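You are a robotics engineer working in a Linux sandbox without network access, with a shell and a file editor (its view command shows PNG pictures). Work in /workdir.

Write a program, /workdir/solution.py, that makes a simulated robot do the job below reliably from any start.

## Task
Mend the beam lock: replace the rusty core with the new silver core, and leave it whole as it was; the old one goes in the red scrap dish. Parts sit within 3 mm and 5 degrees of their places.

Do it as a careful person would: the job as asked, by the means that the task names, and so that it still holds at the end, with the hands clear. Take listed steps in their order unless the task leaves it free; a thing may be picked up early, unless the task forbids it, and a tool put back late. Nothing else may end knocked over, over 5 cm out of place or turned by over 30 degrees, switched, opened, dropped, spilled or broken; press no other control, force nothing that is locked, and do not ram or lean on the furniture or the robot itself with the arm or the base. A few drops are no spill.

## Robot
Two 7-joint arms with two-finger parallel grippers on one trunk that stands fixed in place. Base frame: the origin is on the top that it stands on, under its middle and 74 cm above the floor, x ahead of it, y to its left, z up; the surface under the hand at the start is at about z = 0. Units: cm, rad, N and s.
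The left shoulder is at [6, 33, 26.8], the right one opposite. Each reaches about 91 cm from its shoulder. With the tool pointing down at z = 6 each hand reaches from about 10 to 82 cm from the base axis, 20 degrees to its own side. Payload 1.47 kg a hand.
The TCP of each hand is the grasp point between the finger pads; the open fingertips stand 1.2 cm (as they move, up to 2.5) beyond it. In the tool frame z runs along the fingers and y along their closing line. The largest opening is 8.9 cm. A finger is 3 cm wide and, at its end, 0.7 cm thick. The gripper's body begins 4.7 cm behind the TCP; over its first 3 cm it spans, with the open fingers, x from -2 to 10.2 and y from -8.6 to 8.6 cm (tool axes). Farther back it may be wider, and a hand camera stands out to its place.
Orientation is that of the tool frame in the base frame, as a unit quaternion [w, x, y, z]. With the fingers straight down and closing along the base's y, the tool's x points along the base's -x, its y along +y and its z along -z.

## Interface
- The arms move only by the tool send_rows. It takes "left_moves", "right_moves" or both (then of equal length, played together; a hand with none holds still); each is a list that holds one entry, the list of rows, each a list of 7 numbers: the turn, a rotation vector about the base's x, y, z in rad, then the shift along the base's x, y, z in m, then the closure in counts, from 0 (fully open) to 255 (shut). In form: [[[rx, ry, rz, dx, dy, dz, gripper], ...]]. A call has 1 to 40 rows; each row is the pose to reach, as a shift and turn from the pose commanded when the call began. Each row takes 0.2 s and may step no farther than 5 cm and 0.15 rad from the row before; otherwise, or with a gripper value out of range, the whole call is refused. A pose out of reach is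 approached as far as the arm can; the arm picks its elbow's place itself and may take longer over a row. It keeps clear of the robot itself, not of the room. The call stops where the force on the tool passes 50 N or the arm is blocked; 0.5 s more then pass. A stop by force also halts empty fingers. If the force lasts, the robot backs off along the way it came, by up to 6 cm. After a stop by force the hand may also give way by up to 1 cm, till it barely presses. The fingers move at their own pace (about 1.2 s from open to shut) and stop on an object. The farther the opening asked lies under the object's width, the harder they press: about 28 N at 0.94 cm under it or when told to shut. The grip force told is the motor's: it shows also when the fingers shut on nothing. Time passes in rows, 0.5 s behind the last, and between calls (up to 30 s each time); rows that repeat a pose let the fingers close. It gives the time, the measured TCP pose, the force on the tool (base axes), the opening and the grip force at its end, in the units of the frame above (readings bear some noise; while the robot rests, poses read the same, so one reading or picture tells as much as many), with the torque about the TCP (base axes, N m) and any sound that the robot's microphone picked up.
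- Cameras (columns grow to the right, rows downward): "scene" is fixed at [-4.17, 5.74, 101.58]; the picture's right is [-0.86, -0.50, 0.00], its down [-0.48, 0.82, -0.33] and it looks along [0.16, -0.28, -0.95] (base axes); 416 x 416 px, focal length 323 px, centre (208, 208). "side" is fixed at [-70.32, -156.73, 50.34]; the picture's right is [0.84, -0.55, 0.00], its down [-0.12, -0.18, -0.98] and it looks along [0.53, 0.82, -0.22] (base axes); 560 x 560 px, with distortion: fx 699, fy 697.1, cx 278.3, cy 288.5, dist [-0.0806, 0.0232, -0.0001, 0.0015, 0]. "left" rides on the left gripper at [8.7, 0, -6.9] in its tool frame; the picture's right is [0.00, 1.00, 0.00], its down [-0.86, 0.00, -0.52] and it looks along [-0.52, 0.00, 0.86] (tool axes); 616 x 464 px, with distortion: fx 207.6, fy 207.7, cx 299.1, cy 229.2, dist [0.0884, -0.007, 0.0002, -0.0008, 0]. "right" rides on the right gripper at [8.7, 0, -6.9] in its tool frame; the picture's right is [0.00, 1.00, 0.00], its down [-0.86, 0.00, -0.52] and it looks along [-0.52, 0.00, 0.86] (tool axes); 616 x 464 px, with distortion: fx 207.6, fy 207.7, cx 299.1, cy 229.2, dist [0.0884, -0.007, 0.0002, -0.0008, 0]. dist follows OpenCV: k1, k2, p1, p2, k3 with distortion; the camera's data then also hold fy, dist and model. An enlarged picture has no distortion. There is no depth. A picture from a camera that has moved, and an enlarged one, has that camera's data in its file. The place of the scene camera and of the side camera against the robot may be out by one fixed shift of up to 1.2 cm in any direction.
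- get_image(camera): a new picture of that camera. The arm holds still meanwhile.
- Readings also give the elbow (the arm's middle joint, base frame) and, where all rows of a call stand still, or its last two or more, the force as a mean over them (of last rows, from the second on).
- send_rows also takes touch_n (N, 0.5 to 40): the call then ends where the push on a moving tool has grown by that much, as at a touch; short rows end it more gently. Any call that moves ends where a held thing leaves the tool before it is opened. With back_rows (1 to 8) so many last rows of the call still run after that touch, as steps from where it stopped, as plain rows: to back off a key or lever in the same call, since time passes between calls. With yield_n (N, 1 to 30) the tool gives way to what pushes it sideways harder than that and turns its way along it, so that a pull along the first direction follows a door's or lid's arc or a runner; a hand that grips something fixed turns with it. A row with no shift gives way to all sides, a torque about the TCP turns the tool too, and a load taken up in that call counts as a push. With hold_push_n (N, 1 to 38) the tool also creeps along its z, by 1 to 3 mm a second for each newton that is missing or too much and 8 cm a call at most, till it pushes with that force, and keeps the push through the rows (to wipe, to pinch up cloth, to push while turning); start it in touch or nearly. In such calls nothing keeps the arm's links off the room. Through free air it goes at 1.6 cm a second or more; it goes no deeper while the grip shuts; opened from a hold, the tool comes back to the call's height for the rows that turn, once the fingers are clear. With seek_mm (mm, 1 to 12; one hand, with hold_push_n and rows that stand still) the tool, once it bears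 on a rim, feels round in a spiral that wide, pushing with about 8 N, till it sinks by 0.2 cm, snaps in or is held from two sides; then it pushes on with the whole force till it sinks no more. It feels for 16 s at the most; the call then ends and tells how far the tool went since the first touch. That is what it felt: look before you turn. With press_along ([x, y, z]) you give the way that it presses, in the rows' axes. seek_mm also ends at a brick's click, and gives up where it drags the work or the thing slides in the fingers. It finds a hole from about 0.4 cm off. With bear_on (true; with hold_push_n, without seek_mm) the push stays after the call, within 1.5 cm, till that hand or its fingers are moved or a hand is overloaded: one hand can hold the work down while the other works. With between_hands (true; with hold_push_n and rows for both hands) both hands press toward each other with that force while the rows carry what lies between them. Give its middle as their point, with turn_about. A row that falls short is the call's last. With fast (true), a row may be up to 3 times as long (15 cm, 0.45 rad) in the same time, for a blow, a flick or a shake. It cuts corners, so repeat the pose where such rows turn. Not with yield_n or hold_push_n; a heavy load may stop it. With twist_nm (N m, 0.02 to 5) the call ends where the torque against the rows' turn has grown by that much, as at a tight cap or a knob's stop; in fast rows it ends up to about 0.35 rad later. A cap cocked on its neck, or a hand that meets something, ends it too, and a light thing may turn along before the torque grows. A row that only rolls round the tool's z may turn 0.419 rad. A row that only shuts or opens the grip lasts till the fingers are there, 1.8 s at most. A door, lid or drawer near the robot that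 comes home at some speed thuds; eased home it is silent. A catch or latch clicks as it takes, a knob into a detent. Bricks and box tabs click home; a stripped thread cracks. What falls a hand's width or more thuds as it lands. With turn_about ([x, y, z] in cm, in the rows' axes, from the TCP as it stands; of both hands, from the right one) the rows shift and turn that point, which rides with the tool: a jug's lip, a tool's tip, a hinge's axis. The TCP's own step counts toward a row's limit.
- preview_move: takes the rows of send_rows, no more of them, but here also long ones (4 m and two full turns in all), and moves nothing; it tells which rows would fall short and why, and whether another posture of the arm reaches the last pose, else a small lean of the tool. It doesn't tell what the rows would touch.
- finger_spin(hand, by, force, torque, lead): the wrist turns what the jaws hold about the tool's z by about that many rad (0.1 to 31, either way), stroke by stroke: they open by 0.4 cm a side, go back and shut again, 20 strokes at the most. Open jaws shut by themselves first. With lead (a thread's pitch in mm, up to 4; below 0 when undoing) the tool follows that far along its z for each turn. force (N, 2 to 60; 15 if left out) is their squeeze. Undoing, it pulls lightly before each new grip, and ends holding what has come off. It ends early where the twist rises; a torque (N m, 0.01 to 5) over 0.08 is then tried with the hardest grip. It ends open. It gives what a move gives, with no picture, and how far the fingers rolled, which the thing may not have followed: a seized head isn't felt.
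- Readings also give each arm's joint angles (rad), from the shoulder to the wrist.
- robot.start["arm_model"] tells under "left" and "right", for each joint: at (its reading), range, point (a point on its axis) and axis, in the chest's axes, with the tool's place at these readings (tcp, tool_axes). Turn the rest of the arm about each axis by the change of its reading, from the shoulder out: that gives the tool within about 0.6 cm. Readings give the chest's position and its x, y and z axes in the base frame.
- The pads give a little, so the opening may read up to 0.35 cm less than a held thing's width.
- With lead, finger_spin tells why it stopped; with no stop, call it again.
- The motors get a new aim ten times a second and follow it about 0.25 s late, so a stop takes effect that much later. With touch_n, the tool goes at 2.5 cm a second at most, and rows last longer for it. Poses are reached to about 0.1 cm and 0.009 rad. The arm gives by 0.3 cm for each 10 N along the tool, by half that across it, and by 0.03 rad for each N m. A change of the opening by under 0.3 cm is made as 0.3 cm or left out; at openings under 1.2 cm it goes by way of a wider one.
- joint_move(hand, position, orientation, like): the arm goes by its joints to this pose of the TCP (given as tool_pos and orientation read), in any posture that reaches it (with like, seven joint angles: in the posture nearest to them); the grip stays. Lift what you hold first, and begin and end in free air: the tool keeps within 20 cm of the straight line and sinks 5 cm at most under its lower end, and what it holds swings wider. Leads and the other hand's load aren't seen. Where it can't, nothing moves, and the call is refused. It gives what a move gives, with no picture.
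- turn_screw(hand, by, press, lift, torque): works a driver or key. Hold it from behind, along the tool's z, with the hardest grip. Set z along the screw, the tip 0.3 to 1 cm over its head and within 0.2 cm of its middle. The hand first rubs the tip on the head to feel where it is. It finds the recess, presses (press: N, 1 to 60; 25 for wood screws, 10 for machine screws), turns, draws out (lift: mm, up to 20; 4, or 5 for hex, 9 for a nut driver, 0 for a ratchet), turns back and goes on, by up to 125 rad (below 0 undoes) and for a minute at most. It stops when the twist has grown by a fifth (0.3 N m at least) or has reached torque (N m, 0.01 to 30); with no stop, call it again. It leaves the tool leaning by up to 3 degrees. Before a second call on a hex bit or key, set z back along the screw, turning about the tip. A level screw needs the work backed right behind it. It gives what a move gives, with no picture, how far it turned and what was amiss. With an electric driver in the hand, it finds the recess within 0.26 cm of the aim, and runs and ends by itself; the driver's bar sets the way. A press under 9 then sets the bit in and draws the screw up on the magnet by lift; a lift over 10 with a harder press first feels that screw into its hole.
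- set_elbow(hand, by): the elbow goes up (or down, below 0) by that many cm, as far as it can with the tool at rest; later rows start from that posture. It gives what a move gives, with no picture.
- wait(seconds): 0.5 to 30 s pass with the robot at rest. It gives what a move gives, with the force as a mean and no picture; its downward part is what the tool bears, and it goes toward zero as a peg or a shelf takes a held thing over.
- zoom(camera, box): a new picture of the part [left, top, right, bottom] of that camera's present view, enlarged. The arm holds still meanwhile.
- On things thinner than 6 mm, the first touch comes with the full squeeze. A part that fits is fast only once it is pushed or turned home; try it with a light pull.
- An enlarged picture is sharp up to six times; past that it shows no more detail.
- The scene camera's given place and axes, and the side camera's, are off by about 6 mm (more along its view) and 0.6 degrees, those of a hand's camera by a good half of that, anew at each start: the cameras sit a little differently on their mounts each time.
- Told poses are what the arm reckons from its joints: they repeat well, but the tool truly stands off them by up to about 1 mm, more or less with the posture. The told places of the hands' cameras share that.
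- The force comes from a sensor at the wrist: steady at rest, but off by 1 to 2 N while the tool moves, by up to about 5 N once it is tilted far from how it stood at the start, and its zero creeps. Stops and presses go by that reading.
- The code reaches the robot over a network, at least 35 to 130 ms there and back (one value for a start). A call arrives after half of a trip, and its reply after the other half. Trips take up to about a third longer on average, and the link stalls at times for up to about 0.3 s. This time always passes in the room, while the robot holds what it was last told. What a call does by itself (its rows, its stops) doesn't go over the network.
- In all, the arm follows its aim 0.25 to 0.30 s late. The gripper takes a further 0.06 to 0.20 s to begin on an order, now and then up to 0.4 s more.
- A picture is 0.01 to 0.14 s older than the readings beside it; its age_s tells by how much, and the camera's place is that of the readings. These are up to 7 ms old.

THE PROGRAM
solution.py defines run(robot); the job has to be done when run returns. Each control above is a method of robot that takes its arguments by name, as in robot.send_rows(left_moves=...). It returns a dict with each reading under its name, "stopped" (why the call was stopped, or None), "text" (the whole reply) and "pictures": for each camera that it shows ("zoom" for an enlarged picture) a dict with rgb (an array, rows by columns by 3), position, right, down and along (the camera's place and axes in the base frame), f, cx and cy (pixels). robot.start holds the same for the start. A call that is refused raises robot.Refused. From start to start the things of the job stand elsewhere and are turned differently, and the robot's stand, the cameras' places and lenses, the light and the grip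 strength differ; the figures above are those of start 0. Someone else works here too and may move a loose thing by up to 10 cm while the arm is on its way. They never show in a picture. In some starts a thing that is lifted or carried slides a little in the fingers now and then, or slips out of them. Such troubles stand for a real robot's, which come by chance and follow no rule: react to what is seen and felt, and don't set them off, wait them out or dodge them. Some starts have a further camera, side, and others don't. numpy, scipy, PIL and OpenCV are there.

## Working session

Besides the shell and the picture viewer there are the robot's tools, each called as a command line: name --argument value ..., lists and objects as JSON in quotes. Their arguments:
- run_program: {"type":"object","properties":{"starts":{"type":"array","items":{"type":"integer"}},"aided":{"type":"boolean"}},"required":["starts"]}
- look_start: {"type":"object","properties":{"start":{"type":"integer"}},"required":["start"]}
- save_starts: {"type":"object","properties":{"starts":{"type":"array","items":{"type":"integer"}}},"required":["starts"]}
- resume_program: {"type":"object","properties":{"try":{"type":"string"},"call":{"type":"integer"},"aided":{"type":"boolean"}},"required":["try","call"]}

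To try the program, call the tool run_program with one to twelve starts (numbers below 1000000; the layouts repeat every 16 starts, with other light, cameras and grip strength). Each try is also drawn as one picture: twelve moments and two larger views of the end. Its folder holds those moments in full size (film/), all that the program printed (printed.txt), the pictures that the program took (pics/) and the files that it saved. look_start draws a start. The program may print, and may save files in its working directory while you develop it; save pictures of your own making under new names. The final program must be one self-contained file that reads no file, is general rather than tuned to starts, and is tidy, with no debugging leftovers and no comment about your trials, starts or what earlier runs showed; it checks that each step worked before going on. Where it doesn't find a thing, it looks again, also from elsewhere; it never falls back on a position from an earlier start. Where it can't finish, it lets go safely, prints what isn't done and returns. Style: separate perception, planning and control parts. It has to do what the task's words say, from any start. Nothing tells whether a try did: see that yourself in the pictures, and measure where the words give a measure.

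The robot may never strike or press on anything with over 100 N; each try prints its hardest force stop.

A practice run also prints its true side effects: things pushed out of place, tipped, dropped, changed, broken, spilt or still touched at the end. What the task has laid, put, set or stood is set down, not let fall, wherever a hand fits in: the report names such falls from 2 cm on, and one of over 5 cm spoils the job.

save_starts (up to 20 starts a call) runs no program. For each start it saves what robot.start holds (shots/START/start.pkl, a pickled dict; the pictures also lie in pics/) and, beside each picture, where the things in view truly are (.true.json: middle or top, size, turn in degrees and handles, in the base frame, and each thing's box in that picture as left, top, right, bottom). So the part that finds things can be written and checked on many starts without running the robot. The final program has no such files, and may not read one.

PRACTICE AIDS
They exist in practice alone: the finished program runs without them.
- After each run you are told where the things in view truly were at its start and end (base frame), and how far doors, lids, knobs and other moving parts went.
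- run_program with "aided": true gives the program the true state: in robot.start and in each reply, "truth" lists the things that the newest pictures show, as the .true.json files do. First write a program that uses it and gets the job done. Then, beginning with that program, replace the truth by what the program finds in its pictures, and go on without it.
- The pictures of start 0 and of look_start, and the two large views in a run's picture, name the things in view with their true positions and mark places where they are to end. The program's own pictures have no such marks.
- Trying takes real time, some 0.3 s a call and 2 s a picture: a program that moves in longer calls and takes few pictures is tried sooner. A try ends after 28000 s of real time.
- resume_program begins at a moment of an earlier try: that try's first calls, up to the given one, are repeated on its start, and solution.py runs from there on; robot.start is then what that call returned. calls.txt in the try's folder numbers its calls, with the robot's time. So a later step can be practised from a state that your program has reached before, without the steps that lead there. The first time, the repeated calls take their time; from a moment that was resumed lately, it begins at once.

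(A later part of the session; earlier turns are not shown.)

View /workdir/dev/m.png

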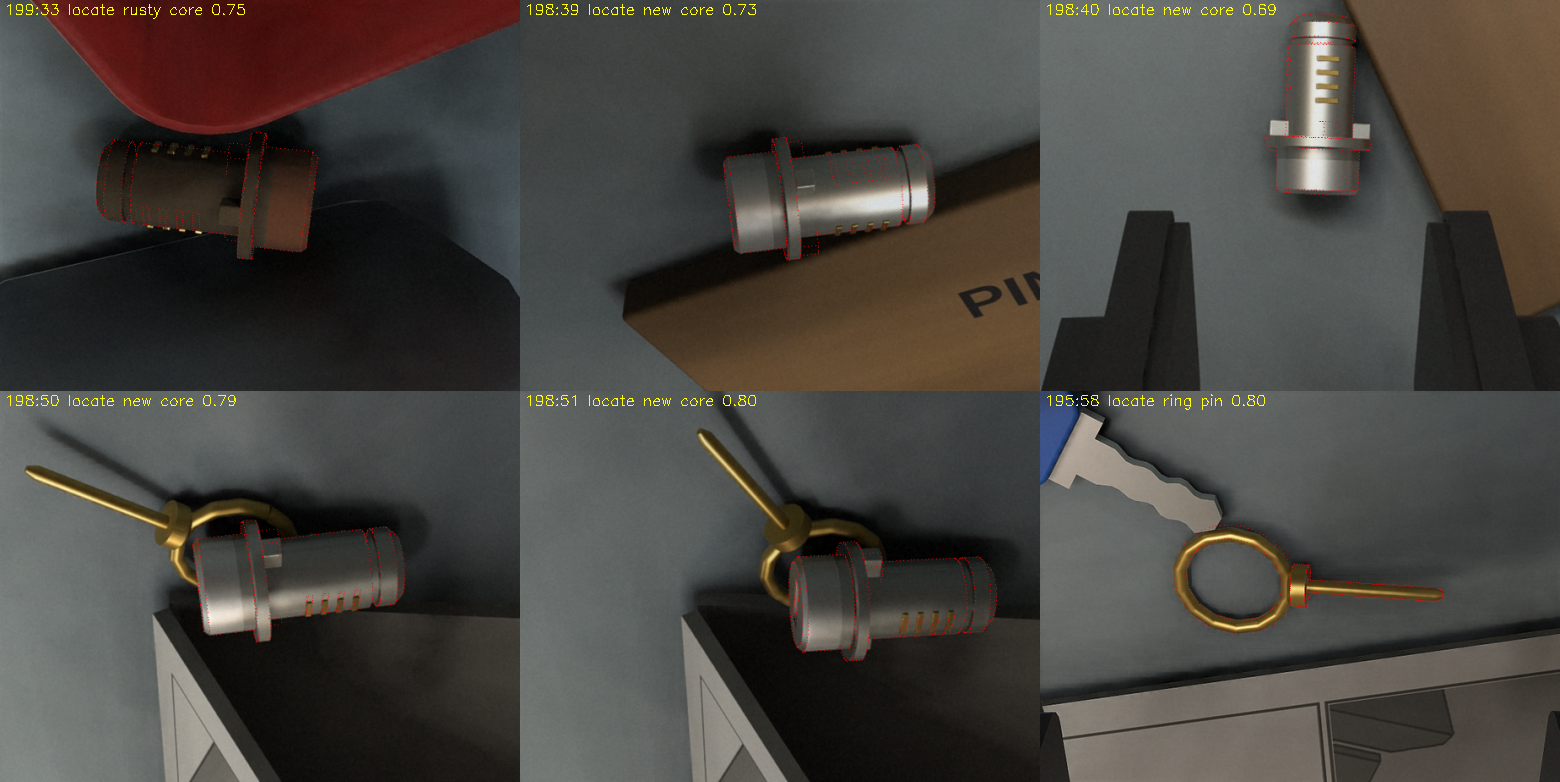

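```bash
cd /workdir; ls; wc -l src/*.py dev/*.py; cat dev/build.sh; cat dev/hook.py; cat dev/drop2.py
```

```text
dev
log.txt
pics
replies.txt
runs
shots
solution.py
src
src_024
start0
    89 src/a_head.py
   254 src/b1_shapes.py
   116 src/b2_models.py
   417 src/b3_scene.py
   487 src/c_plan.py
   269 src/d_control.py
   446 src/e_job.py
    35 dev/aid.py
    53 dev/aid2.py
   114 dev/base.py
    15 dev/bx.py
    13 dev/bx2.py
    28 dev/cal1.py
    35 dev/cal2.py
    38 dev/cal3.py
    29 dev/carve.py
    23 dev/carve2.py
    23 dev/col.py
    28 dev/col2.py
    28 dev/drop.py
    25 dev/drop2.py
    29 dev/e1.py
    33 dev/e10.py
    17 dev/e11.py
    26 dev/e12.py
    35 dev/e13.py
    19 dev/e14.py
    13 dev/e15.py
    65 dev/e16.py
    26 dev/e2.py
    16 dev/e3.py
    27 dev/e4.py
    53 dev/e5.py
    32 dev/e6.py
    26 dev/e7.py
    30 dev/e8.py
    27 dev/e9.py
     6 dev/ed.py
    69 dev/edge.py
    14 dev/fix5.py
    44 dev/hook.py
    15 dev/kin0.py
    15 dev/lg2.py
    71 dev/lv.py
    19 dev/meet.py
    11 dev/mont.py
    21 dev/ov.py
    17 dev/pr.py
    12 dev/pr2.py
    20 dev/probe.py
    18 dev/pv.py
    28 dev/reach.py
    28 dev/reach2.py
    24 dev/rest.py
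    21 dev/show.py
    16 dev/showlog.py
  2112 dev/sol_028.py
    21 dev/t1.py
    13 dev/t10.py
    26 dev/t2.py
    21 dev/t3.py
    10 dev/t4.py
    43 dev/t5.py
     2 dev/t6.py
    13 dev/t7.py
    19 dev/t8.py
    23 dev/t9.py
    16 dev/tab.py
    22 dev/tune.py
    13 dev/util.py
    16 dev/wall.py
     9 dev/wall2.py
    10 dev/x.py
    12 dev/z1.py
    18 dev/z2.py
  5927 total
cd /workdir; cat src/a_head.py src/b1_shapes.py src/b2_models.py src/b3_scene.py src/c_plan.py src/d_control.py src/e_job.py dev/hook.py $@ > solution.py; python -m pyflakes solution.py 2>/dev/null; python -c "import solution"


import pickle,time
np.set_printoptions(precision=2,suppress=True,linewidth=160)
OUT=open('log.txt','w');REPL=open('replies.txt','w')
def log(*a): print(*[round(float(x),2) if isinstance(x,(float,np.floating)) else x for x in a],file=OUT,flush=True)
LOG=[];TRUTH={};CALLS=[0]
NAMES={'beam lock':'carrier beam','stand':'core stand','scrap dish':'red scrap dish','leaflet':'beam lock leaflet','key':'blue key','ring pin':'ring pin','plate':'retaining plate','rusty core':'rusty core','new core':'new silver core'}
def pp(p): return None if p is None else (p.pos,p.rot)
def note(tag,hand,thing,view,pose,support):
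    t=TRUTH.get(NAMES[thing.name]); e=''
    if t and pose is not None:
        c=pose([0,0,thing.length/2]) if isinstance(thing,Part) else pose([0,9.65,0]) if thing.name=='leaflet' else pose.pos
        e=f"err {(c-t['centre'])[:3 if isinstance(thing,Part) else 2]} yaw {(np.degrees(pose.yaw)-t['yaw']+180)%360-180:.1f} tilt {np.degrees(np.arccos(min(1,pose.rot[2,2]))):.1f}/{t['tilt']}"
    log(f'   [{view.index}]',tag,hand.side[0],thing.name,support,e)
    LOG[view.index]['notes'].append(dict(tag=tag,name=thing.name,pose=pp(pose),support=support,fitted=[p.name for p in JOB[0].scene.things if p.base is thing is JOB[0].scene.lock]))
_view=Eyes.view
def view(s,hand,point,radius,subjects=()):
    v=_view(s,hand,point,radius,subjects); v.index=len(LOG); known=s.scene.known()
    LOG.append(dict(side=hand.side,png=cv2.imencode('.png',v.rgb)[1],f=v.focal,centre=v.centre,camera=pp(v.camera),point=np.array(point),radius=radius,subjects=[t.name for t in subjects],
      scene={t.name:(pp(t.local),t.base and (getattr(t.base,'name',None) or t.base.side)) for t in known},hands={h.side:(pp(h.pose),h.opening,h.joints) for h in (hand,hand.other)},truth=dict(TRUTH),notes=[],call=CALLS[0]))
    return v
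Eyes.view=view
JOB=[]
_init=Job.__init__
def init(s,robot): _init(s,robot); JOB.append(s)
Job.__init__=init
class Spy:
    def __init__(s,r): s._r=r; s.start=r.start; s.Refused=r.Refused
    def __getattr__(s,n):
        def f(**k):
            CALLS[0]+=1
            o=getattr(s._r,n)(**k)
            REPL.write(f"{CALLS[0]} {n} t={o.get('t')} "+' '.join(f"{q}={o[q]}" for q in o if q not in('text','pictures','truth','t') and not q.startswith('chest') and 'elbow' not in q and o[q] is not None and (not q.startswith(('left_','right_')) or any(q.split('_')[0] in str(z) for z in list(k)+[k.get('hand')])))+'\n')
            if o.get('stopped') and 'touch' not in str(o['stopped']): log('   STOP',CALLS[0],n,o['stopped'])
            for t in o.get('truth') or []: TRUTH[t['name']]=t
            return o
        return f
_run=run
def run(robot):
    try: _run(Spy(robot))
    finally:
        pickle.dump(LOG,open('log.pkl','wb')); OUT.close(); REPL.close()
        print(''.join(l for l in open('log.txt') if 'TROUBLE' in l)[:600],'cpu',round(time.process_time()))

# lets parts slip on purpose during the real job
class Slip(Spy):
    def __init__(s,r):
        Spy.__init__(s,r); s.rng=np.random.default_rng(int(r.start['pictures']['scene']['rgb'].sum())); s.plan={}; s.n=0
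    def send_rows(s,**k):
        go=Spy.__getattr__(s,'send_rows')
        side='left' if 'left_moves' in k else 'right'; h=JOB[0].hands[side]; rows=k[side+'_moves'][0]
        if h.part and h.part.base is h and len(k)==1 and len(rows)>2 and rows[-1][6]==255 and np.linalg.norm(rows[-1][3:6])>0.04:
            n=h.part.name
            if n not in s.plan: s.plan[n]=s.rng.integers(0,4 if 'core' not in n else 2) if n in WHICH and s.rng.random()<WHICH[n] else -1
            s.plan[n]-=1
            if s.plan[n]==-1:
                j=s.rng.integers(1,len(rows)); go(**{side+'_moves':[rows[:j+1]]})
                c=255*(1-(h.width+0.8)/8.88)
                go(**{side+'_moves':[[[0,0,0,0,0,0,c]]*4]}); o=go(**{side+'_moves':[[[0,0,0,0,0,0,255]]*3]})
                log('DROP',n,o[side+'_tool_pos']); o['stopped']='left the tool'; return o
        return go(**k)
Spy0=Spy
def run(robot):
    try: _run(Slip(robot))
    finally:
        pickle.dump(LOG,open('log.pkl','wb')); OUT.close(); REPL.close()
        print(''.join(l for l in open('log.txt') if 'TROUBLE' in l)[:600],'cpu',round(time.process_time()))
WHICH={'key':.6,'ring pin':.8,'plate':.5,'rusty core':.4,'new core':.5}
```

```bash
cd /workdir; cat src/a_head.py src/c_plan.py
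```

```text
"""Replaces the rusty core of the beam lock with the new silver one.

Parts: geometry, perception, planning, control, and the job that joins them.
Lengths are in cm, angles in rad unless a name says degrees, forces in N.
"""
import contextlib
import enum
import functools
import itertools
from dataclasses import dataclass

import cv2
import numpy as np
from scipy.spatial import ConvexHull
from scipy.spatial.distance import cdist
from scipy.spatial.transform import Rotation

# =============================================================================
# Geometry
# =============================================================================

X, Y, UP = np.eye(3)
DOWN = np.diag([-1.0, 1.0, -1.0])       # the tool with its fingers straight down
SIDES = ("left", "right")
FULL_OPENING = 8.88


class Failure(Exception):
    """A step that could not be done."""


def other_side(side):
    return SIDES[1 - SIDES.index(side)]


def unit(v):
    return np.asarray(v, float) / np.linalg.norm(v, axis=-1, keepdims=True)


def spin(axis, angle):
    """Rotation matrices about one axis, for one angle or for many."""
    return Rotation.from_rotvec(np.multiply.outer(angle, axis)).as_matrix()


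def rotvec(rot):
    return Rotation.from_matrix(rot).as_rotvec()


class Pose:
    """A frame: its origin and its axes (the columns of rot)."""

    def __init__(self, pos=(0, 0, 0), rot=np.eye(3)):
        self.pos, self.rot = np.array(pos, float), np.array(rot, float)

    @staticmethod
    def level(x, y, z, yaw):
        return Pose([x, y, z], spin(UP, yaw))

    @property
    def yaw(self):
        return np.arctan2(self.rot[1, 0], self.rot[0, 0])

    def __call__(self, points):
        return np.asarray(points, float) @ self.rot.T + self.pos

    def __matmul__(self, other):
        return Pose(self(other.pos), self.rot @ other.rot)

    def inverse(self):
        return Pose(-self.pos @ self.rot, self.rot.T)

    def local(self, points):
        return (np.asarray(points, float) - self.pos) @ self.rot

    def shifted(self, by):
        return Pose(self.pos + by, self.rot)

    def turned(self, axis, angle):
        """This frame, turned about one of its own axes."""
        return Pose(self.pos, self.rot @ spin(axis, angle))

    def gap(self, other):
        """Distance and angle to another frame."""
        return np.linalg.norm(self.pos - other.pos), np.linalg.norm(rotvec(self.rot.T @ other.rot))


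def fingertip(opening):
    """How far the fingertips stand beyond the TCP at an opening."""
    return np.sqrt(5.5 ** 2 - (opening / 2 - 0.8935) ** 2) - 2.969


# =============================================================================
# Planning
# =============================================================================

# The arm stretched upward, from its shoulder: a point on each joint's axis, and the TCP.
JOINT_POINTS = np.array([[0, 0, 0], [0, 0, 0], [0, 0, 0], [5.25, 0, 29.3],
                         [-2.5, 0, 63.55], [-2.5, 0, 63.55], [-10.1, 0, 73.25]])
STRETCHED_TOOL = Pose([-10.1, 0, 88.23], np.diag([-1.0, -1.0, 1.0]))

# Balls that cover the stretched right arm (the left is its mirror image): link, x, y, z, radius.
ARM_BALLS = np.array(
    [[0, 0, 0, z, 5.2] for z in (-24, -20, -16, -12)]
    + [[1, 0, -0.5, -8, 5.2], [1, 0, -1, -4, 5.2], [1, 0, -1.5, 0, 5.4], [1, 0, 3, 0, 5.2]]
    + [[2, 0, 8, 0, 5.4], [2, 0, 8.3, 5, 5.2], [2, 0, 8.3, 10, 5.4], [2, 0, 3, 10, 5.2], [2, 0, -0.5, 10, 5.2],
       [2, 0, 0, 15, 5]]
    + [[3, 0, 0, 20, 5], [3, 2.5, 1.5, 25, 5], [3, 5.25, 3, 29.3, 5], [3, 5.25, -2, 29.3, 5]]
    + [[4, 5.25, -6.5, 29.3, 5], [4, 1.5, -7, 34, 4.6], [4, -2.5, -6.5, 38.5, 4.8], [4, -2.5, -0.5, 38.5, 4.8],
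       [4, -2.5, 0, 43, 4.6]]
    + [[5, -2.5, 0, 48, 4.5], [5, -2.5, -3.5, 53, 3.6], [5, -2.5, -6, 58, 3.4], [5, -2.5, -5.5, 63.55, 4]]
    + [[6, -2.5, 1.5, 63.55, 4.4], [6, -6.3, 0.5, 64, 4.4], [6, -10.1, 0, 64.5, 4.4], [6, -10.1, 0, 68.5, 4.2]])

# Balls that cover the gripper's body and its camera, in the tool frame: x, y, z, radius.
HAND_BALLS = np.array([[0, 0, -15.5, 4.2], [0, 0, -12, 4.2], [0, -1.5, -9, 3.6], [0, 1.5, -9, 3.6],
                       [5, 0, -10, 2.6], [8.5, -1.6, -7.7, 2.3], [8.5, 1.6, -7.7, 2.3]])


def finger_balls(opening):
    """Balls that cover the two fingers and their links, in the tool frame."""
    half, tip = opening / 2, fingertip(opening)
    one = [[0, 3.2 + 0.35 * half, -6, 2.0], [0, 1.9 + 0.85 * half, tip - 5.2, 1.9], [0, half + 0.6, tip - 3, 1.5]]
    one += [[x, half + 0.35, tip - 0.6, 0.6] for x in (-1, 0, 1)]
    return np.vstack([one, np.multiply(one, [1, -1, 1, 1])])


class Hold(enum.Enum):
    """How a part sits in a hand."""
    HEAD = "ready to be fitted"
    END = "so that the other hand can take it by its head"
    BODY = "only good for moving it"


SPARE_OPENING = 1.0
HOVER = 6.0


def approach(tool, height=HOVER):
    return [tool.shifted(height * UP), tool]


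def plumb(tool, over):
    """The pose of the tool nearest to a given one that points straight down, over a point."""
    return Pose([over[0], over[1], tool.pos[2]], spin(UP, (tool @ Pose(rot=DOWN)).yaw) @ DOWN)


def arch(begin, end, turn, bow, rise):
    """Poses in short steps from one to another: up, across with a turn and a bow away from the robot, and down."""
    top = max(begin.pos[2], end.pos[2]) + rise
    first, last = (np.r_[pose.pos[:2], top] for pose in (begin, end))

    def shares(length, angle=0.0):
        return np.linspace(0, 1, 1 + int(np.ceil(max(length / 2.5, angle / 0.13))))[1:]

    return ([begin] + [begin.shifted(share * (first - begin.pos)) for share in shares(top - begin.pos[2])]
            + [Pose(first + share * (last - first) + bow * np.sin(np.pi * share) * X, spin(turn, share) @ begin.rot)
               for share in shares(np.linalg.norm(last - first) + 2 * bow, np.linalg.norm(turn))]
            + [end.shifted((1 - share) * (last - end.pos)) for share in shares(top - end.pos[2])])


class Kinematics:
    """Forward and inverse kinematics of one arm."""

    def __init__(self, start, side):
        model = start["arm_model"][side]
        self.shoulder = np.add(start["chest position"], model["point"][0])
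        self.sense = np.sign(model["axis"][0][2])
        self.axes = [Y if k % 2 else UP * self.sense for k in range(7)]
        self.low, self.high = np.array(model["range"]).T

    def frames(self, joints):
        """How each link has moved from the stretched arm, for many postures: turns and shifts."""
        joints = np.atleast_2d(joints)
        turns, shifts = [np.tile(np.eye(3), (len(joints), 1, 1))], [np.tile(self.shoulder, (len(joints), 1))]
        for axis, point, angle in zip(self.axes, JOINT_POINTS, joints.T):
            turn = turns[-1] @ spin(axis, angle)
            shifts.append(shifts[-1] + turns[-1] @ point - turn @ point)
            turns.append(turn)
        return np.stack(turns, 1), np.stack(shifts, 1)

    def tool(self, joints):
        turns, shifts = self.frames(joints)
        return Pose(shifts[0, 7], turns[0, 7]) @ STRETCHED_TOOL

    def balls(self, joints, opening, load=None):
        """Centres (posture, ball, xyz), radii and links of the balls that cover the arm."""
        hand = np.vstack([HAND_BALLS, finger_balls(opening), np.reshape([] if load is None else load, (-1, 4))])
        links = np.r_[ARM_BALLS[:, 0], np.full(len(hand), 7)].astype(int)
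        points = np.vstack([ARM_BALLS[:, 1:4] * [1, self.sense, 1], STRETCHED_TOOL(hand[:, :3])])
        turns, shifts = self.frames(joints)
        centres = np.einsum("nbij,bj->nbi", turns[:, links], points) + shifts[:, links]
        return centres, np.r_[ARM_BALLS[:, 4], hand[:, 3]], links

    def postures(self, pose, step=0.05):
        """All postures within the joints' ranges that reach a pose, sampled over the last joint."""
        q7 = np.arange(self.low[6], self.high[6], step)
        link6 = pose.rot @ STRETCHED_TOOL.rot.T @ spin(self.axes[6], -q7)
        reach = pose.pos + link6 @ (JOINT_POINTS[5] - STRETCHED_TOOL.pos) - self.shoulder
        upper, fore = JOINT_POINTS[3], JOINT_POINTS[5] - JOINT_POINTS[3]
        cosine = ((reach ** 2).sum(1) - upper @ upper - fore @ fore) / (2 * np.linalg.norm(upper) * np.linalg.norm(fore))
        keep = np.abs(cosine) < 1
        if not keep.any():
            return np.zeros((0, 7))
        q7, link6, along = q7[keep], link6[keep], unit(reach[keep])
        q4 = np.arccos(cosine[keep]) + np.arctan2(upper[0], upper[2]) - np.arctan2(fore[0], fore[2])
        bend = spin(Y, q4)
        own_along = unit(upper + bend @ fore)
        own_across = np.cross(Y, own_along)
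        # The elbow swings about the line to the wrist until the forearm is square to joint 6.
        axis6 = link6[:, :, 1]
        lean = (axis6 * along).sum(1)
        first = axis6 - lean[:, None] * along
        size = np.linalg.norm(first, axis=1) + 1e-9
        first /= size[:, None]
        cosine = -lean * (bend[:, :, 2] * own_along).sum(1) / (size * (bend[:, :, 2] * own_across).sum(1))
        sine = np.sqrt(np.maximum(1 - cosine ** 2, 0))
        found = []
        for swing, flip in itertools.product((1, -1), (1, -1)):
            across = cosine[:, None] * first + swing * sine[:, None] * np.cross(along, first)
            link3 = (np.stack([along, across, np.cross(along, across)], 2)
                     @ np.stack([own_along, own_across, np.cross(own_along, own_across)], 1))
            wrist = np.swapaxes(link3 @ bend, 1, 2) @ link6
            joints = np.c_[self.sense * np.arctan2(flip * link3[:, 1, 2], flip * link3[:, 0, 2]),
                           flip * np.arccos(np.clip(link3[:, 2, 2], -1, 1)),
                           self.sense * np.arctan2(flip * link3[:, 2, 1], -flip * link3[:, 2, 0]), q4,
                           self.sense * np.arctan2(-wrist[:, 0, 1], wrist[:, 1, 1]),
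                           np.arctan2(-wrist[:, 2, 0], wrist[:, 2, 2]), q7]
            found.append(joints[(np.abs(cosine) <= 1) & (self.slack(joints) > 0)])
        return np.vstack(found)

    def slack(self, joints):
        """The least distance of any joint from an end of its range."""
        return np.minimum(joints - self.low, self.high - joints).min(-1)

    def follow(self, joints, pose):
        """Where many postures end when they go to a pose with the least joint motion.

        Also gives how freely each can move there (the Jacobian's least singular value)."""
        joints = np.array(joints, float)
        for _ in range(40):
            turns, shifts = self.frames(joints)
            tcp = turns[:, 7] @ STRETCHED_TOOL.pos + shifts[:, 7]
            left = np.c_[pose.pos - tcp, 25 * rotvec(pose.rot @ np.swapaxes(turns[:, 7] @ STRETCHED_TOOL.rot, 1, 2))]
            axes = np.einsum("nkij,kj->nki", turns[:, :7], np.array(self.axes))
            points = np.einsum("nkij,kj->nki", turns[:, :7], JOINT_POINTS) + shifts[:, :7]
            rates = np.concatenate([np.cross(axes, tcp[:, None] - points), 25 * axes], 2)
            square = np.swapaxes(rates, 1, 2) @ rates
            size = np.linalg.norm(left, axis=1)
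            if np.percentile(size, 90) < 0.01:
                break
            left *= np.minimum(1, 2.5 / (size + 1e-9))[:, None]
            joints += (rates @ np.linalg.solve(square + 0.3 * np.eye(6), left[..., None]))[..., 0]
        freedom = np.sqrt(np.maximum(np.linalg.eigvalsh(square)[:, 0], 0))
        return joints, np.where(size < 0.1, freedom, 0)


class Room:
    """The space that the arms may use, and the boxes in it that they keep clear of."""

    def __init__(self, scene):
        self.scene = scene
        self.low, self.high = np.array([-35.0, -70.0, 0.0]), np.array([68.0, 49.0, 88.0])
        self.fixed = [box([-2, 0, 6], [9.5, 3.5, 6]),       # the camera mast and its foot
                      box([0, 0, 45], [2.2, 2.2, 45], Pose([0, 0, 10], spin(Y, -0.245)))]

    def widen(self, points, by):
        """Takes the space to either side of some points as free of walls."""
        sideways = np.reshape(points, (-1, 3))[:, 1]
        self.low[1], self.high[1] = min(self.low[1], sideways.min() - by), max(self.high[1], sideways.max() + by)

    def to_things(self, points, parts=True, but=None):
        """How far each point is from the nearest box."""
        boxes = self.fixed + [(thing.pose @ frame, half) for thing in self.scene.standing(but)
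                              if parts or not isinstance(thing, Part) for frame, half in thing.boxes]
        if self.scene.leaflet.pose is None:
            boxes.append(box([50, 0, 14], [20, 100, 14]))    # what hasn't been seen yet
        least = np.inf
        for frame, half in boxes:
            out = np.abs(frame.local(points)) - half
            least = np.minimum(least, np.linalg.norm(np.maximum(out, 0), axis=-1) + np.minimum(out.max(-1), 0))
        return least

    def distance(self, points, parts=True, floor=True):
        """How far each point is from the bounds and from the nearest box."""
        to_bounds = np.minimum(points - self.low, self.high - points)[..., :3 if floor else 2].min(-1)
        return np.minimum(to_bounds, self.to_things(points, parts))


class Planner:
    """Chooses postures, and joint paths between them."""

    # Raised and pointing ahead, with the shoulder's bulge turned away from the work.
    REST = np.array([2.4, 0.35, -2.4, 1.75, 0.0, 1.55, 0.0])
    TRUNK_MARGIN = 1.5      # the robot keeps its hands this far from its columns and shoulders
    MEETINGS = np.array([[28, 0, 15], [28, 0, 22], [30, 0, 30], [36, 0, 36]])

    def __init__(self, start, room):
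        self.arms = {side: Kinematics(start, side) for side in SIDES}
        self.room = room
        self.random = np.random.default_rng(0)
        self.dead_ends = []     # (side, pose) that an arm has failed to get to
        self.misses = []        # poses at which the fingers have failed to get hold of a part

    def clearance(self, side, joints, opening, other=None, load=None):
        """The least gap of each posture to the room, to the arm itself and to the other arm.

        Without a load (balls in the tool frame) the fingers are at work and may touch things."""
        arm = self.arms[side]
        centres, radii, links = arm.balls(joints, opening, load)
        other_joints, other_opening = other or (self.REST, 0.0)
        theirs, their_radii, their_links = self.arms[other_side(side)].balls(other_joints, other_opening)
        their_radii = their_radii + self.TRUNK_MARGIN * (their_links <= 2)

        def least_gap(one, one_radii, two, two_radii):
            square = (one ** 2).sum(-1)[:, :, None] + (two ** 2).sum(-1)[:, None] - 2 * one @ np.swapaxes(two, 1, 2)
            return (np.sqrt(np.maximum(square, 0)) - one_radii[:, None] - two_radii).min((1, 2))

        travelling = load is not None
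        body = (links > 1) & ((radii > 1.6) | travelling)
        gaps = [(self.room.distance(centres[:, body], travelling) - radii[body]).min(1) * (1 if travelling else 2),
< truncated lines 320-330 >
...-0.2
            if alive.any():
                there, freedom = arm.follow(joints[alive], pose)
                joints[alive] = there
                merit[alive] = np.min([merit[alive], self.clearance(side, there, opening, other) / 5, (freedom - 1.5) / 7,
                                       arm.slack(there) / 0.35, (1.7 - np.abs(there[:, 1])) / 0.7], 0)
        for distance, angle in (poses[0].gap(pose) for one, pose in self.dead_ends if one == side and poses):
            if distance < 9:
                merit = np.minimum(merit, 0.5) - (0.35 if angle < 0.3 else 0.2)
        return joints, np.where(merit > -0.2, merit, -1)

    def worth(self, side, joints, poses, later, opening, other):
        """How well postures serve for some poses and, less weighty, for going on to later ones."""
        joints, now = self.rate(side, joints, poses, opening, other)
        then = self.rate(side, joints, later, opening, other)[1]
        return np.where(now > -1, np.minimum(now, 0.5) + 0.1 * now + 0.6 * np.clip(then, -0.2, 0.4), -1)

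    def starts(self, side, poses, opening, other=None):
        """Postures at the first pose from which the arm can go through all poses, and their merits."""
        joints, merit = self.rate(side, self.arms[side].postures(poses[-1], 0.1), poses[::-1], opening, other)
        return joints[merit > -1], merit[merit > -1]

    def choices(self, side, poses, later, opening, near, other):
        """Such postures with their worth; first those that are good, natural and near to a given one."""
        joints = self.starts(side, poses, opening, other)[0]
        worth = self.worth(side, joints, poses, later, opening, other)
        order = np.argsort(np.abs(joints) @ [0, 0.1, 0, 0, 0.1, 0, 0] + 0.04 * np.linalg.norm(joints - near, axis=1) - worth)
        return joints[order], worth[order]

    def merit(self, side, poses, opening):
        """How well an arm reaches some poses: 1 with ease, under 0 not at all."""
        return self.starts(side, poses, opening)[1].max(initial=-1)

    def ease(self, hand, poses):
        """How well an arm reaches some poses, above all without a change of its posture: 1 at the best."""
        direct = self.rate(hand.side, hand.joints[None], poses, hand.opening, None)[1][0]
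        merit = direct if direct > 0.5 else self.merit(hand.side, poses, hand.opening)
        return min(merit, 0.5) + np.clip(direct, -0.2, 0.5)

    def glides(self, side, joints, begin, end, opening, other, load):
        """Clear ways for the tool from one pose to another, the low and short ones first, with their last postures."""
        arm, turn = self.arms[side], rotvec(end.rot @ begin.rot.T)
        angle = np.linalg.norm(turn)
        turns = [turn, turn * (1 - 2 * np.pi / angle)] if angle > 1 else [turn]
        for turn, bow, rise in itertools.product(turns, (0, 5, 10), (0, 3, 7, 12)):
            way, postures = arch(begin, end, turn, bow, rise), [np.array([joints])]
            for pose in way:
                there, freedom = arm.follow(postures[-1], pose)
                if freedom[0] < 2 or arm.slack(there)[0] < 0.05:
                    break
                postures.append(there)
            else:
                gaps = self.clearance(side, np.vstack(postures[1:]), opening, other, load)
                places = np.array([pose.pos for pose in way])
                # An end may be tighter than the way has to be; the margin grows with the distance from it.
                margin = np.min([gaps[k] - 0.3 + 0.15 * np.linalg.norm(places - places[k], axis=1) for k in (0, -1)], 0)
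                if np.all(gaps > np.minimum(margin, 2.0)):
                    yield way, postures[-1]

    def path(self, side, begin, end, opening, other, load):
        """Postures from begin to end with clear straight stretches between them."""
        arm = self.arms[side]
        at_ends = self.clearance(side, np.array([begin, end]), opening, other, load)

        def clear(a, b):
            joints = np.linspace(a, b, 2 + int(np.abs(b - a).max() / 0.04))
            margin = np.min([np.minimum(gap - 0.4 + 6 * np.linalg.norm(joints - posture, axis=1), 3.0)
                             for gap, posture in zip(at_ends, (begin, end))], 0)
            return np.all(self.clearance(side, joints, opening, other, load) > margin)

        if clear(begin, end):
            return [begin, end]
        trees = [[[begin]], [[end]]]
        for attempt in range(1500):
            spread = 0.3 + attempt / 300
            aim = begin + self.random.random() * (end - begin) + self.random.normal(0, spread, 7)
            aim = np.clip(aim, arm.low + 0.15, arm.high - 0.15)
            grown, waiting = trees[attempt % 2], trees[1 - attempt % 2]
            branch = min(grown, key=lambda way: np.linalg.norm(way[-1] - aim))
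            aim = branch[-1] + (aim - branch[-1]) * min(1, 0.8 / np.linalg.norm(aim - branch[-1]))
            if not clear(branch[-1], aim):
                continue
            grown.append(branch + [aim])
            partner = min(waiting, key=lambda way: np.linalg.norm(way[-1] - aim))
            if clear(aim, partner[-1]):
                way = grown[-1] + partner[::-1]
                return self.shorten(way[::-1] if attempt % 2 else way, clear)
        return None

    def shorten(self, way, clear):
        for _ in range(60):
            if len(way) < 3:
                break
            i, j = np.sort(self.random.choice(len(way) - 1, 2, replace=False))
            a, b = (way[k] + self.random.random() * (way[k + 1] - way[k]) for k in (i, j))
            if clear(a, b):
                way = way[:i + 1] + [a, b] + way[j + 1:]
        short, k = [way[0]], 0
        while k < len(way) - 1:
            k = next(j for j in range(len(way) - 1, k, -1) if j == k + 1 or clear(way[k], way[j]))
            short.append(way[k])
        return short

    # ---- grips and places

    def elbow_room(self, part, tool, width):
        """The least gap between the things around a part and a gripper that opens over it."""
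        edges = gripper_shape(round(min(width + SPARE_OPENING, FULL_OPENING), 1)).points
        balls = np.vstack([np.c_[edges, np.zeros(len(edges))], HAND_BALLS + [0, 0, 0, 0.5]])
        centres = tool(balls[:, :3]) + 0.15 * UP
        return (np.minimum(self.room.to_things(centres, but=part), centres[:, 2] + 0.2) - balls[:, 3]).min()

    @staticmethod
    def tool_at(part, grip):
        """The tool's pose for a grip. A part that leans a little in its hole is taken from straight above."""
        tool = part.pose @ grip
        return plumb(tool, part.pose(0.8 * part.length * UP)) if part.base else tool

    def top_grip(self, part, targets):
        """The hand and the grip that reach an upright part and go on to one of its targets best, and the poses there."""
        options, opening = [], part.width + 1.5
        for side, grip in itertools.product(SIDES, part.grips):
            poses = approach(self.tool_at(part, grip))
            if part.base is None and self.elbow_room(part, poses[-1], part.width) < 0:
                continue
            joints = self.starts(side, poses, opening)[0]
            for later in [approach(target @ grip) for target in targets] or [[]]:
                there = self.merit(side, later, opening) if later else 1
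                if len(joints) and there > -1:
                    worth = self.worth(side, joints, poses, later, opening, None).max()
                    options.append((worth + min(there, 0.4), side, grip, later))
        return max(options, key=lambda entry: entry[0])[1:] if options else None

    @staticmethod
    def loose_grips(part):
        """Ways to take a part that lies about: the tool's pose, the width, and the kind of hold that it gives."""
        points, axis = part.pose((part.outline or part.shape).points), part.pose.rot[:, 2 if part.stem else 1]
        on_end = part.round and abs(axis[2]) > 0.95
        for turn in np.arange(0, 3, np.pi / (4 if on_end else 2)):
            frame = Pose.level(*part.pose.pos[:2], 0, np.arctan2(axis[1], axis[0]) + turn)
            lengths, _, heights = frame.local(points).T
            ways = [(along, lean, 2.0, Hold.BODY) for along in np.arange(lengths.min() - 0.2, lengths.max() + 0.7, 0.5)
                    for lean in (0, -0.45, 0.45, -0.8, 0.8)]
            if on_end and part.upside_down:
                ways += [(0, 0, part.stem[0] - 0.2, Hold.END)]
            elif not turn and part.stem and abs(axis[2]) < 0.3:
                ways += [(part.stem[0] - back, 0, 2.0, Hold.END) for back in (1.5, 1.8, 2.1)]
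            elif not turn and not part.stem and part.upside_down:
                ways += [(along, 0, 2.0, Hold.END) for along in (-3.6, 3.6)]
            for (along, lean, depth, hold), half_turn, higher in itertools.product(ways, (0, np.pi), (0, 0.3)):
                near = heights[np.abs(lengths - along) < 1.6]
                height = max(heights.min() + 0.1, near.min() - 0.2, near.max() - depth) + higher
                tips = (frame @ Pose([along, 0, height], spin(UP, half_turn) @ DOWN).turned(Y, lean)
                        @ Pose([1.3 * np.sign(lean), 0, 0]))
                x, y, z = tips.local(points).T
                # The pads have to cover the widest part of what lies between and beside them.
                covered, beside = y[(np.abs(x) < 1.1) & (z < -0.12)], y[(np.abs(x) < 1.8) & (z < 0.1)]
                if hold is Hold.END and not higher:
                    width = part.stem[1] if part.stem else part.width
                    yield tips @ Pose([0, 0, -fingertip(width)]), width, hold
                elif hold is Hold.BODY and len(covered) and np.ptp(beside) - 0.12 < np.ptp(covered) < FULL_OPENING - 0.4:
                    width = np.ptp(covered)
                    yield tips @ Pose([0, covered.min() + width / 2, -fingertip(width)]), width, hold

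    def loose_grip(self, part, to_hand_over):
        """The hand and the grip that have room at a lying part; if it can be, one that lets the other hand take it."""
        best, middle = {}, part.pose([0, 0, part.length / 2])
        for tool, width, hold in self.loose_grips(part):
            room = self.elbow_room(part, tool, width)
            missed = sum(old.gap(tool)[0] < 1 and abs(old.rot[:, 1] @ tool.rot[:, 1]) > 0.9 for old in self.misses)
            rank = (min(room, 0.25) + 2 * min(room, 0) - 0.7 * missed - 2 * (1 + tool.rot[2, 2]) - 0.03 * width
                    - 0.04 * np.linalg.norm((tool.pos - middle)[:2]) - 0.05 * (tool.pos - middle)[2]
                    - 0.1 * (tool.rot[:, 0] @ part.pose.rot[:, 2] > 0.5)
                    + (hold is Hold.END and room > 0.05) * (1 if to_hand_over else 0.4))
            kind = (hold, *tool.rot.round(2).flat)
            if room > -0.8 and rank > best.get(kind, [-np.inf])[0]:
                best[kind] = (rank, tool, width, hold)
        options = []
        for rank, tool, width, hold in sorted(best.values(), key=lambda entry: -entry[0]):
            if options and rank + 1.0 < max(entry[0] for entry in options):
                break
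            for side in SIDES:
                merit = self.merit(side, approach(tool), width + SPARE_OPENING)
                if merit > -0.15:
                    options.append((rank + 4 * min(merit, 0.25) + 0.05 * merit, side, tool, width, hold))
        if not options:
            raise Failure(f"no hand gets at the {part.name}")
        return max(options, key=lambda entry: entry[0])[1:]

    def bare_spot(self, hand, radius):
        """A pose of the tool, at the slant at which it took its part, over a spot with room for a radius around it."""
        spots = grid(60, 2) + [0, self.room.scene.lock.pose.pos[1], 0]
        spots = spots[(spots[:, 0] > 12) & (spots[:, 0] < 48)]
        columns = np.min([np.linalg.norm((spots - arm.shoulder)[:, :2], axis=1) for arm in self.arms.values()], 0)
        room = np.minimum(self.room.distance(spots + 0.5 * UP, floor=False), columns - 8)
        cost = np.linalg.norm((spots - hand.pose.pos)[:, :2], axis=1) + 15 * np.maximum(radius + 2 - room, 0)
        options, tried = [], []
        for k in np.argsort(cost):
            if len(tried) < 12 and all(np.linalg.norm(spots[k] - old) > 5 for old in tried):
                tried.append(spots[k])
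                for yaw in np.array([0, 1, -1, 2, -2, 3, -3, 4]) * np.pi / 4:
                    tool = Pose(spots[k] + 2.7 * UP, spin(UP, yaw) @ hand.slant)
                    options.append((self.ease(hand, approach(tool)) - 0.005 * cost[k] - 0.02 * abs(yaw), tool))
                    if options[-1][0] > 0.9 - 0.005 * cost[k]:
                        return tool
        return max(options, key=lambda entry: entry[0])[1]

    def lookout(self, point, height, hands):
        """A hand and a pose of its tool from which its camera looks down on a point."""
        options = []
        for away in (0, 6, 12):
            place = np.r_[point[:2] + away * unit(np.subtract([27, 0], point[:2]) + 1e-6), height]
            for hand, yaw in itertools.product(hands, np.arange(4) * np.pi / 2):
                tool = Pose(place, spin(UP, yaw) @ DOWN)
                options.append((self.ease(hand, [tool]) - 0.03 * away - 0.01 * yaw
                                - 0.002 * np.linalg.norm(place - hand.pose.pos), hand, tool))
            if max(entry[0] for entry in options) > 0.75:
                break
        return max(options, key=lambda entry: entry[0])[1:]

    def offer(self, giver):
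        """The tool's pose for holding a part out to the other hand, with both tools leaning about alike."""
        part, options = giver.part, []
        theirs = -part.local.rot[:, 2]
        apart = unit(UP - theirs)
        up = 0.3 * X * (theirs[2] < -0.8) - (UP + theirs)
        up, aside = unit(up - apart * (up @ apart)), apart * (1 if giver.side == "right" else -1)
        for k, (place, lean) in enumerate(itertools.product(self.MEETINGS, (0, -0.5, 0.5))):
            rot = spin(Y, lean) @ np.array([np.cross(aside, up), aside, up])
            tool = Pose(place - rot @ part.local.pos, rot)
            grip = self.head_grip(part, tool)
            options.append((self.ease(giver, [tool]) + 2 * min(self.merit(
                giver.other.side, [grip @ Pose([0, 0, -5]), grip], part.width + 1.3), 0.5) - 0.02 * k, tool))
            if options[-1][0] > 1.7:
                break
        return max(options, key=lambda entry: entry[0])[1]

    @staticmethod
    def head_grip(part, giver, near=None):
        """How to take the head of a part that a tool at a pose holds out: with the camera away from that tool."""
        tools = [giver @ part.local @ grip for grip in part.grips]
        if part.round:
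            away = tools[0].rot.T @ giver.rot[:, 2]
            return tools[0].turned(UP, np.arctan2(away[1], away[0]))
        if near:
            return min(tools, key=lambda tool: tool.gap(near)[1])
        return max(tools, key=lambda tool: tool.rot[:, 0] @ (X + UP))
```

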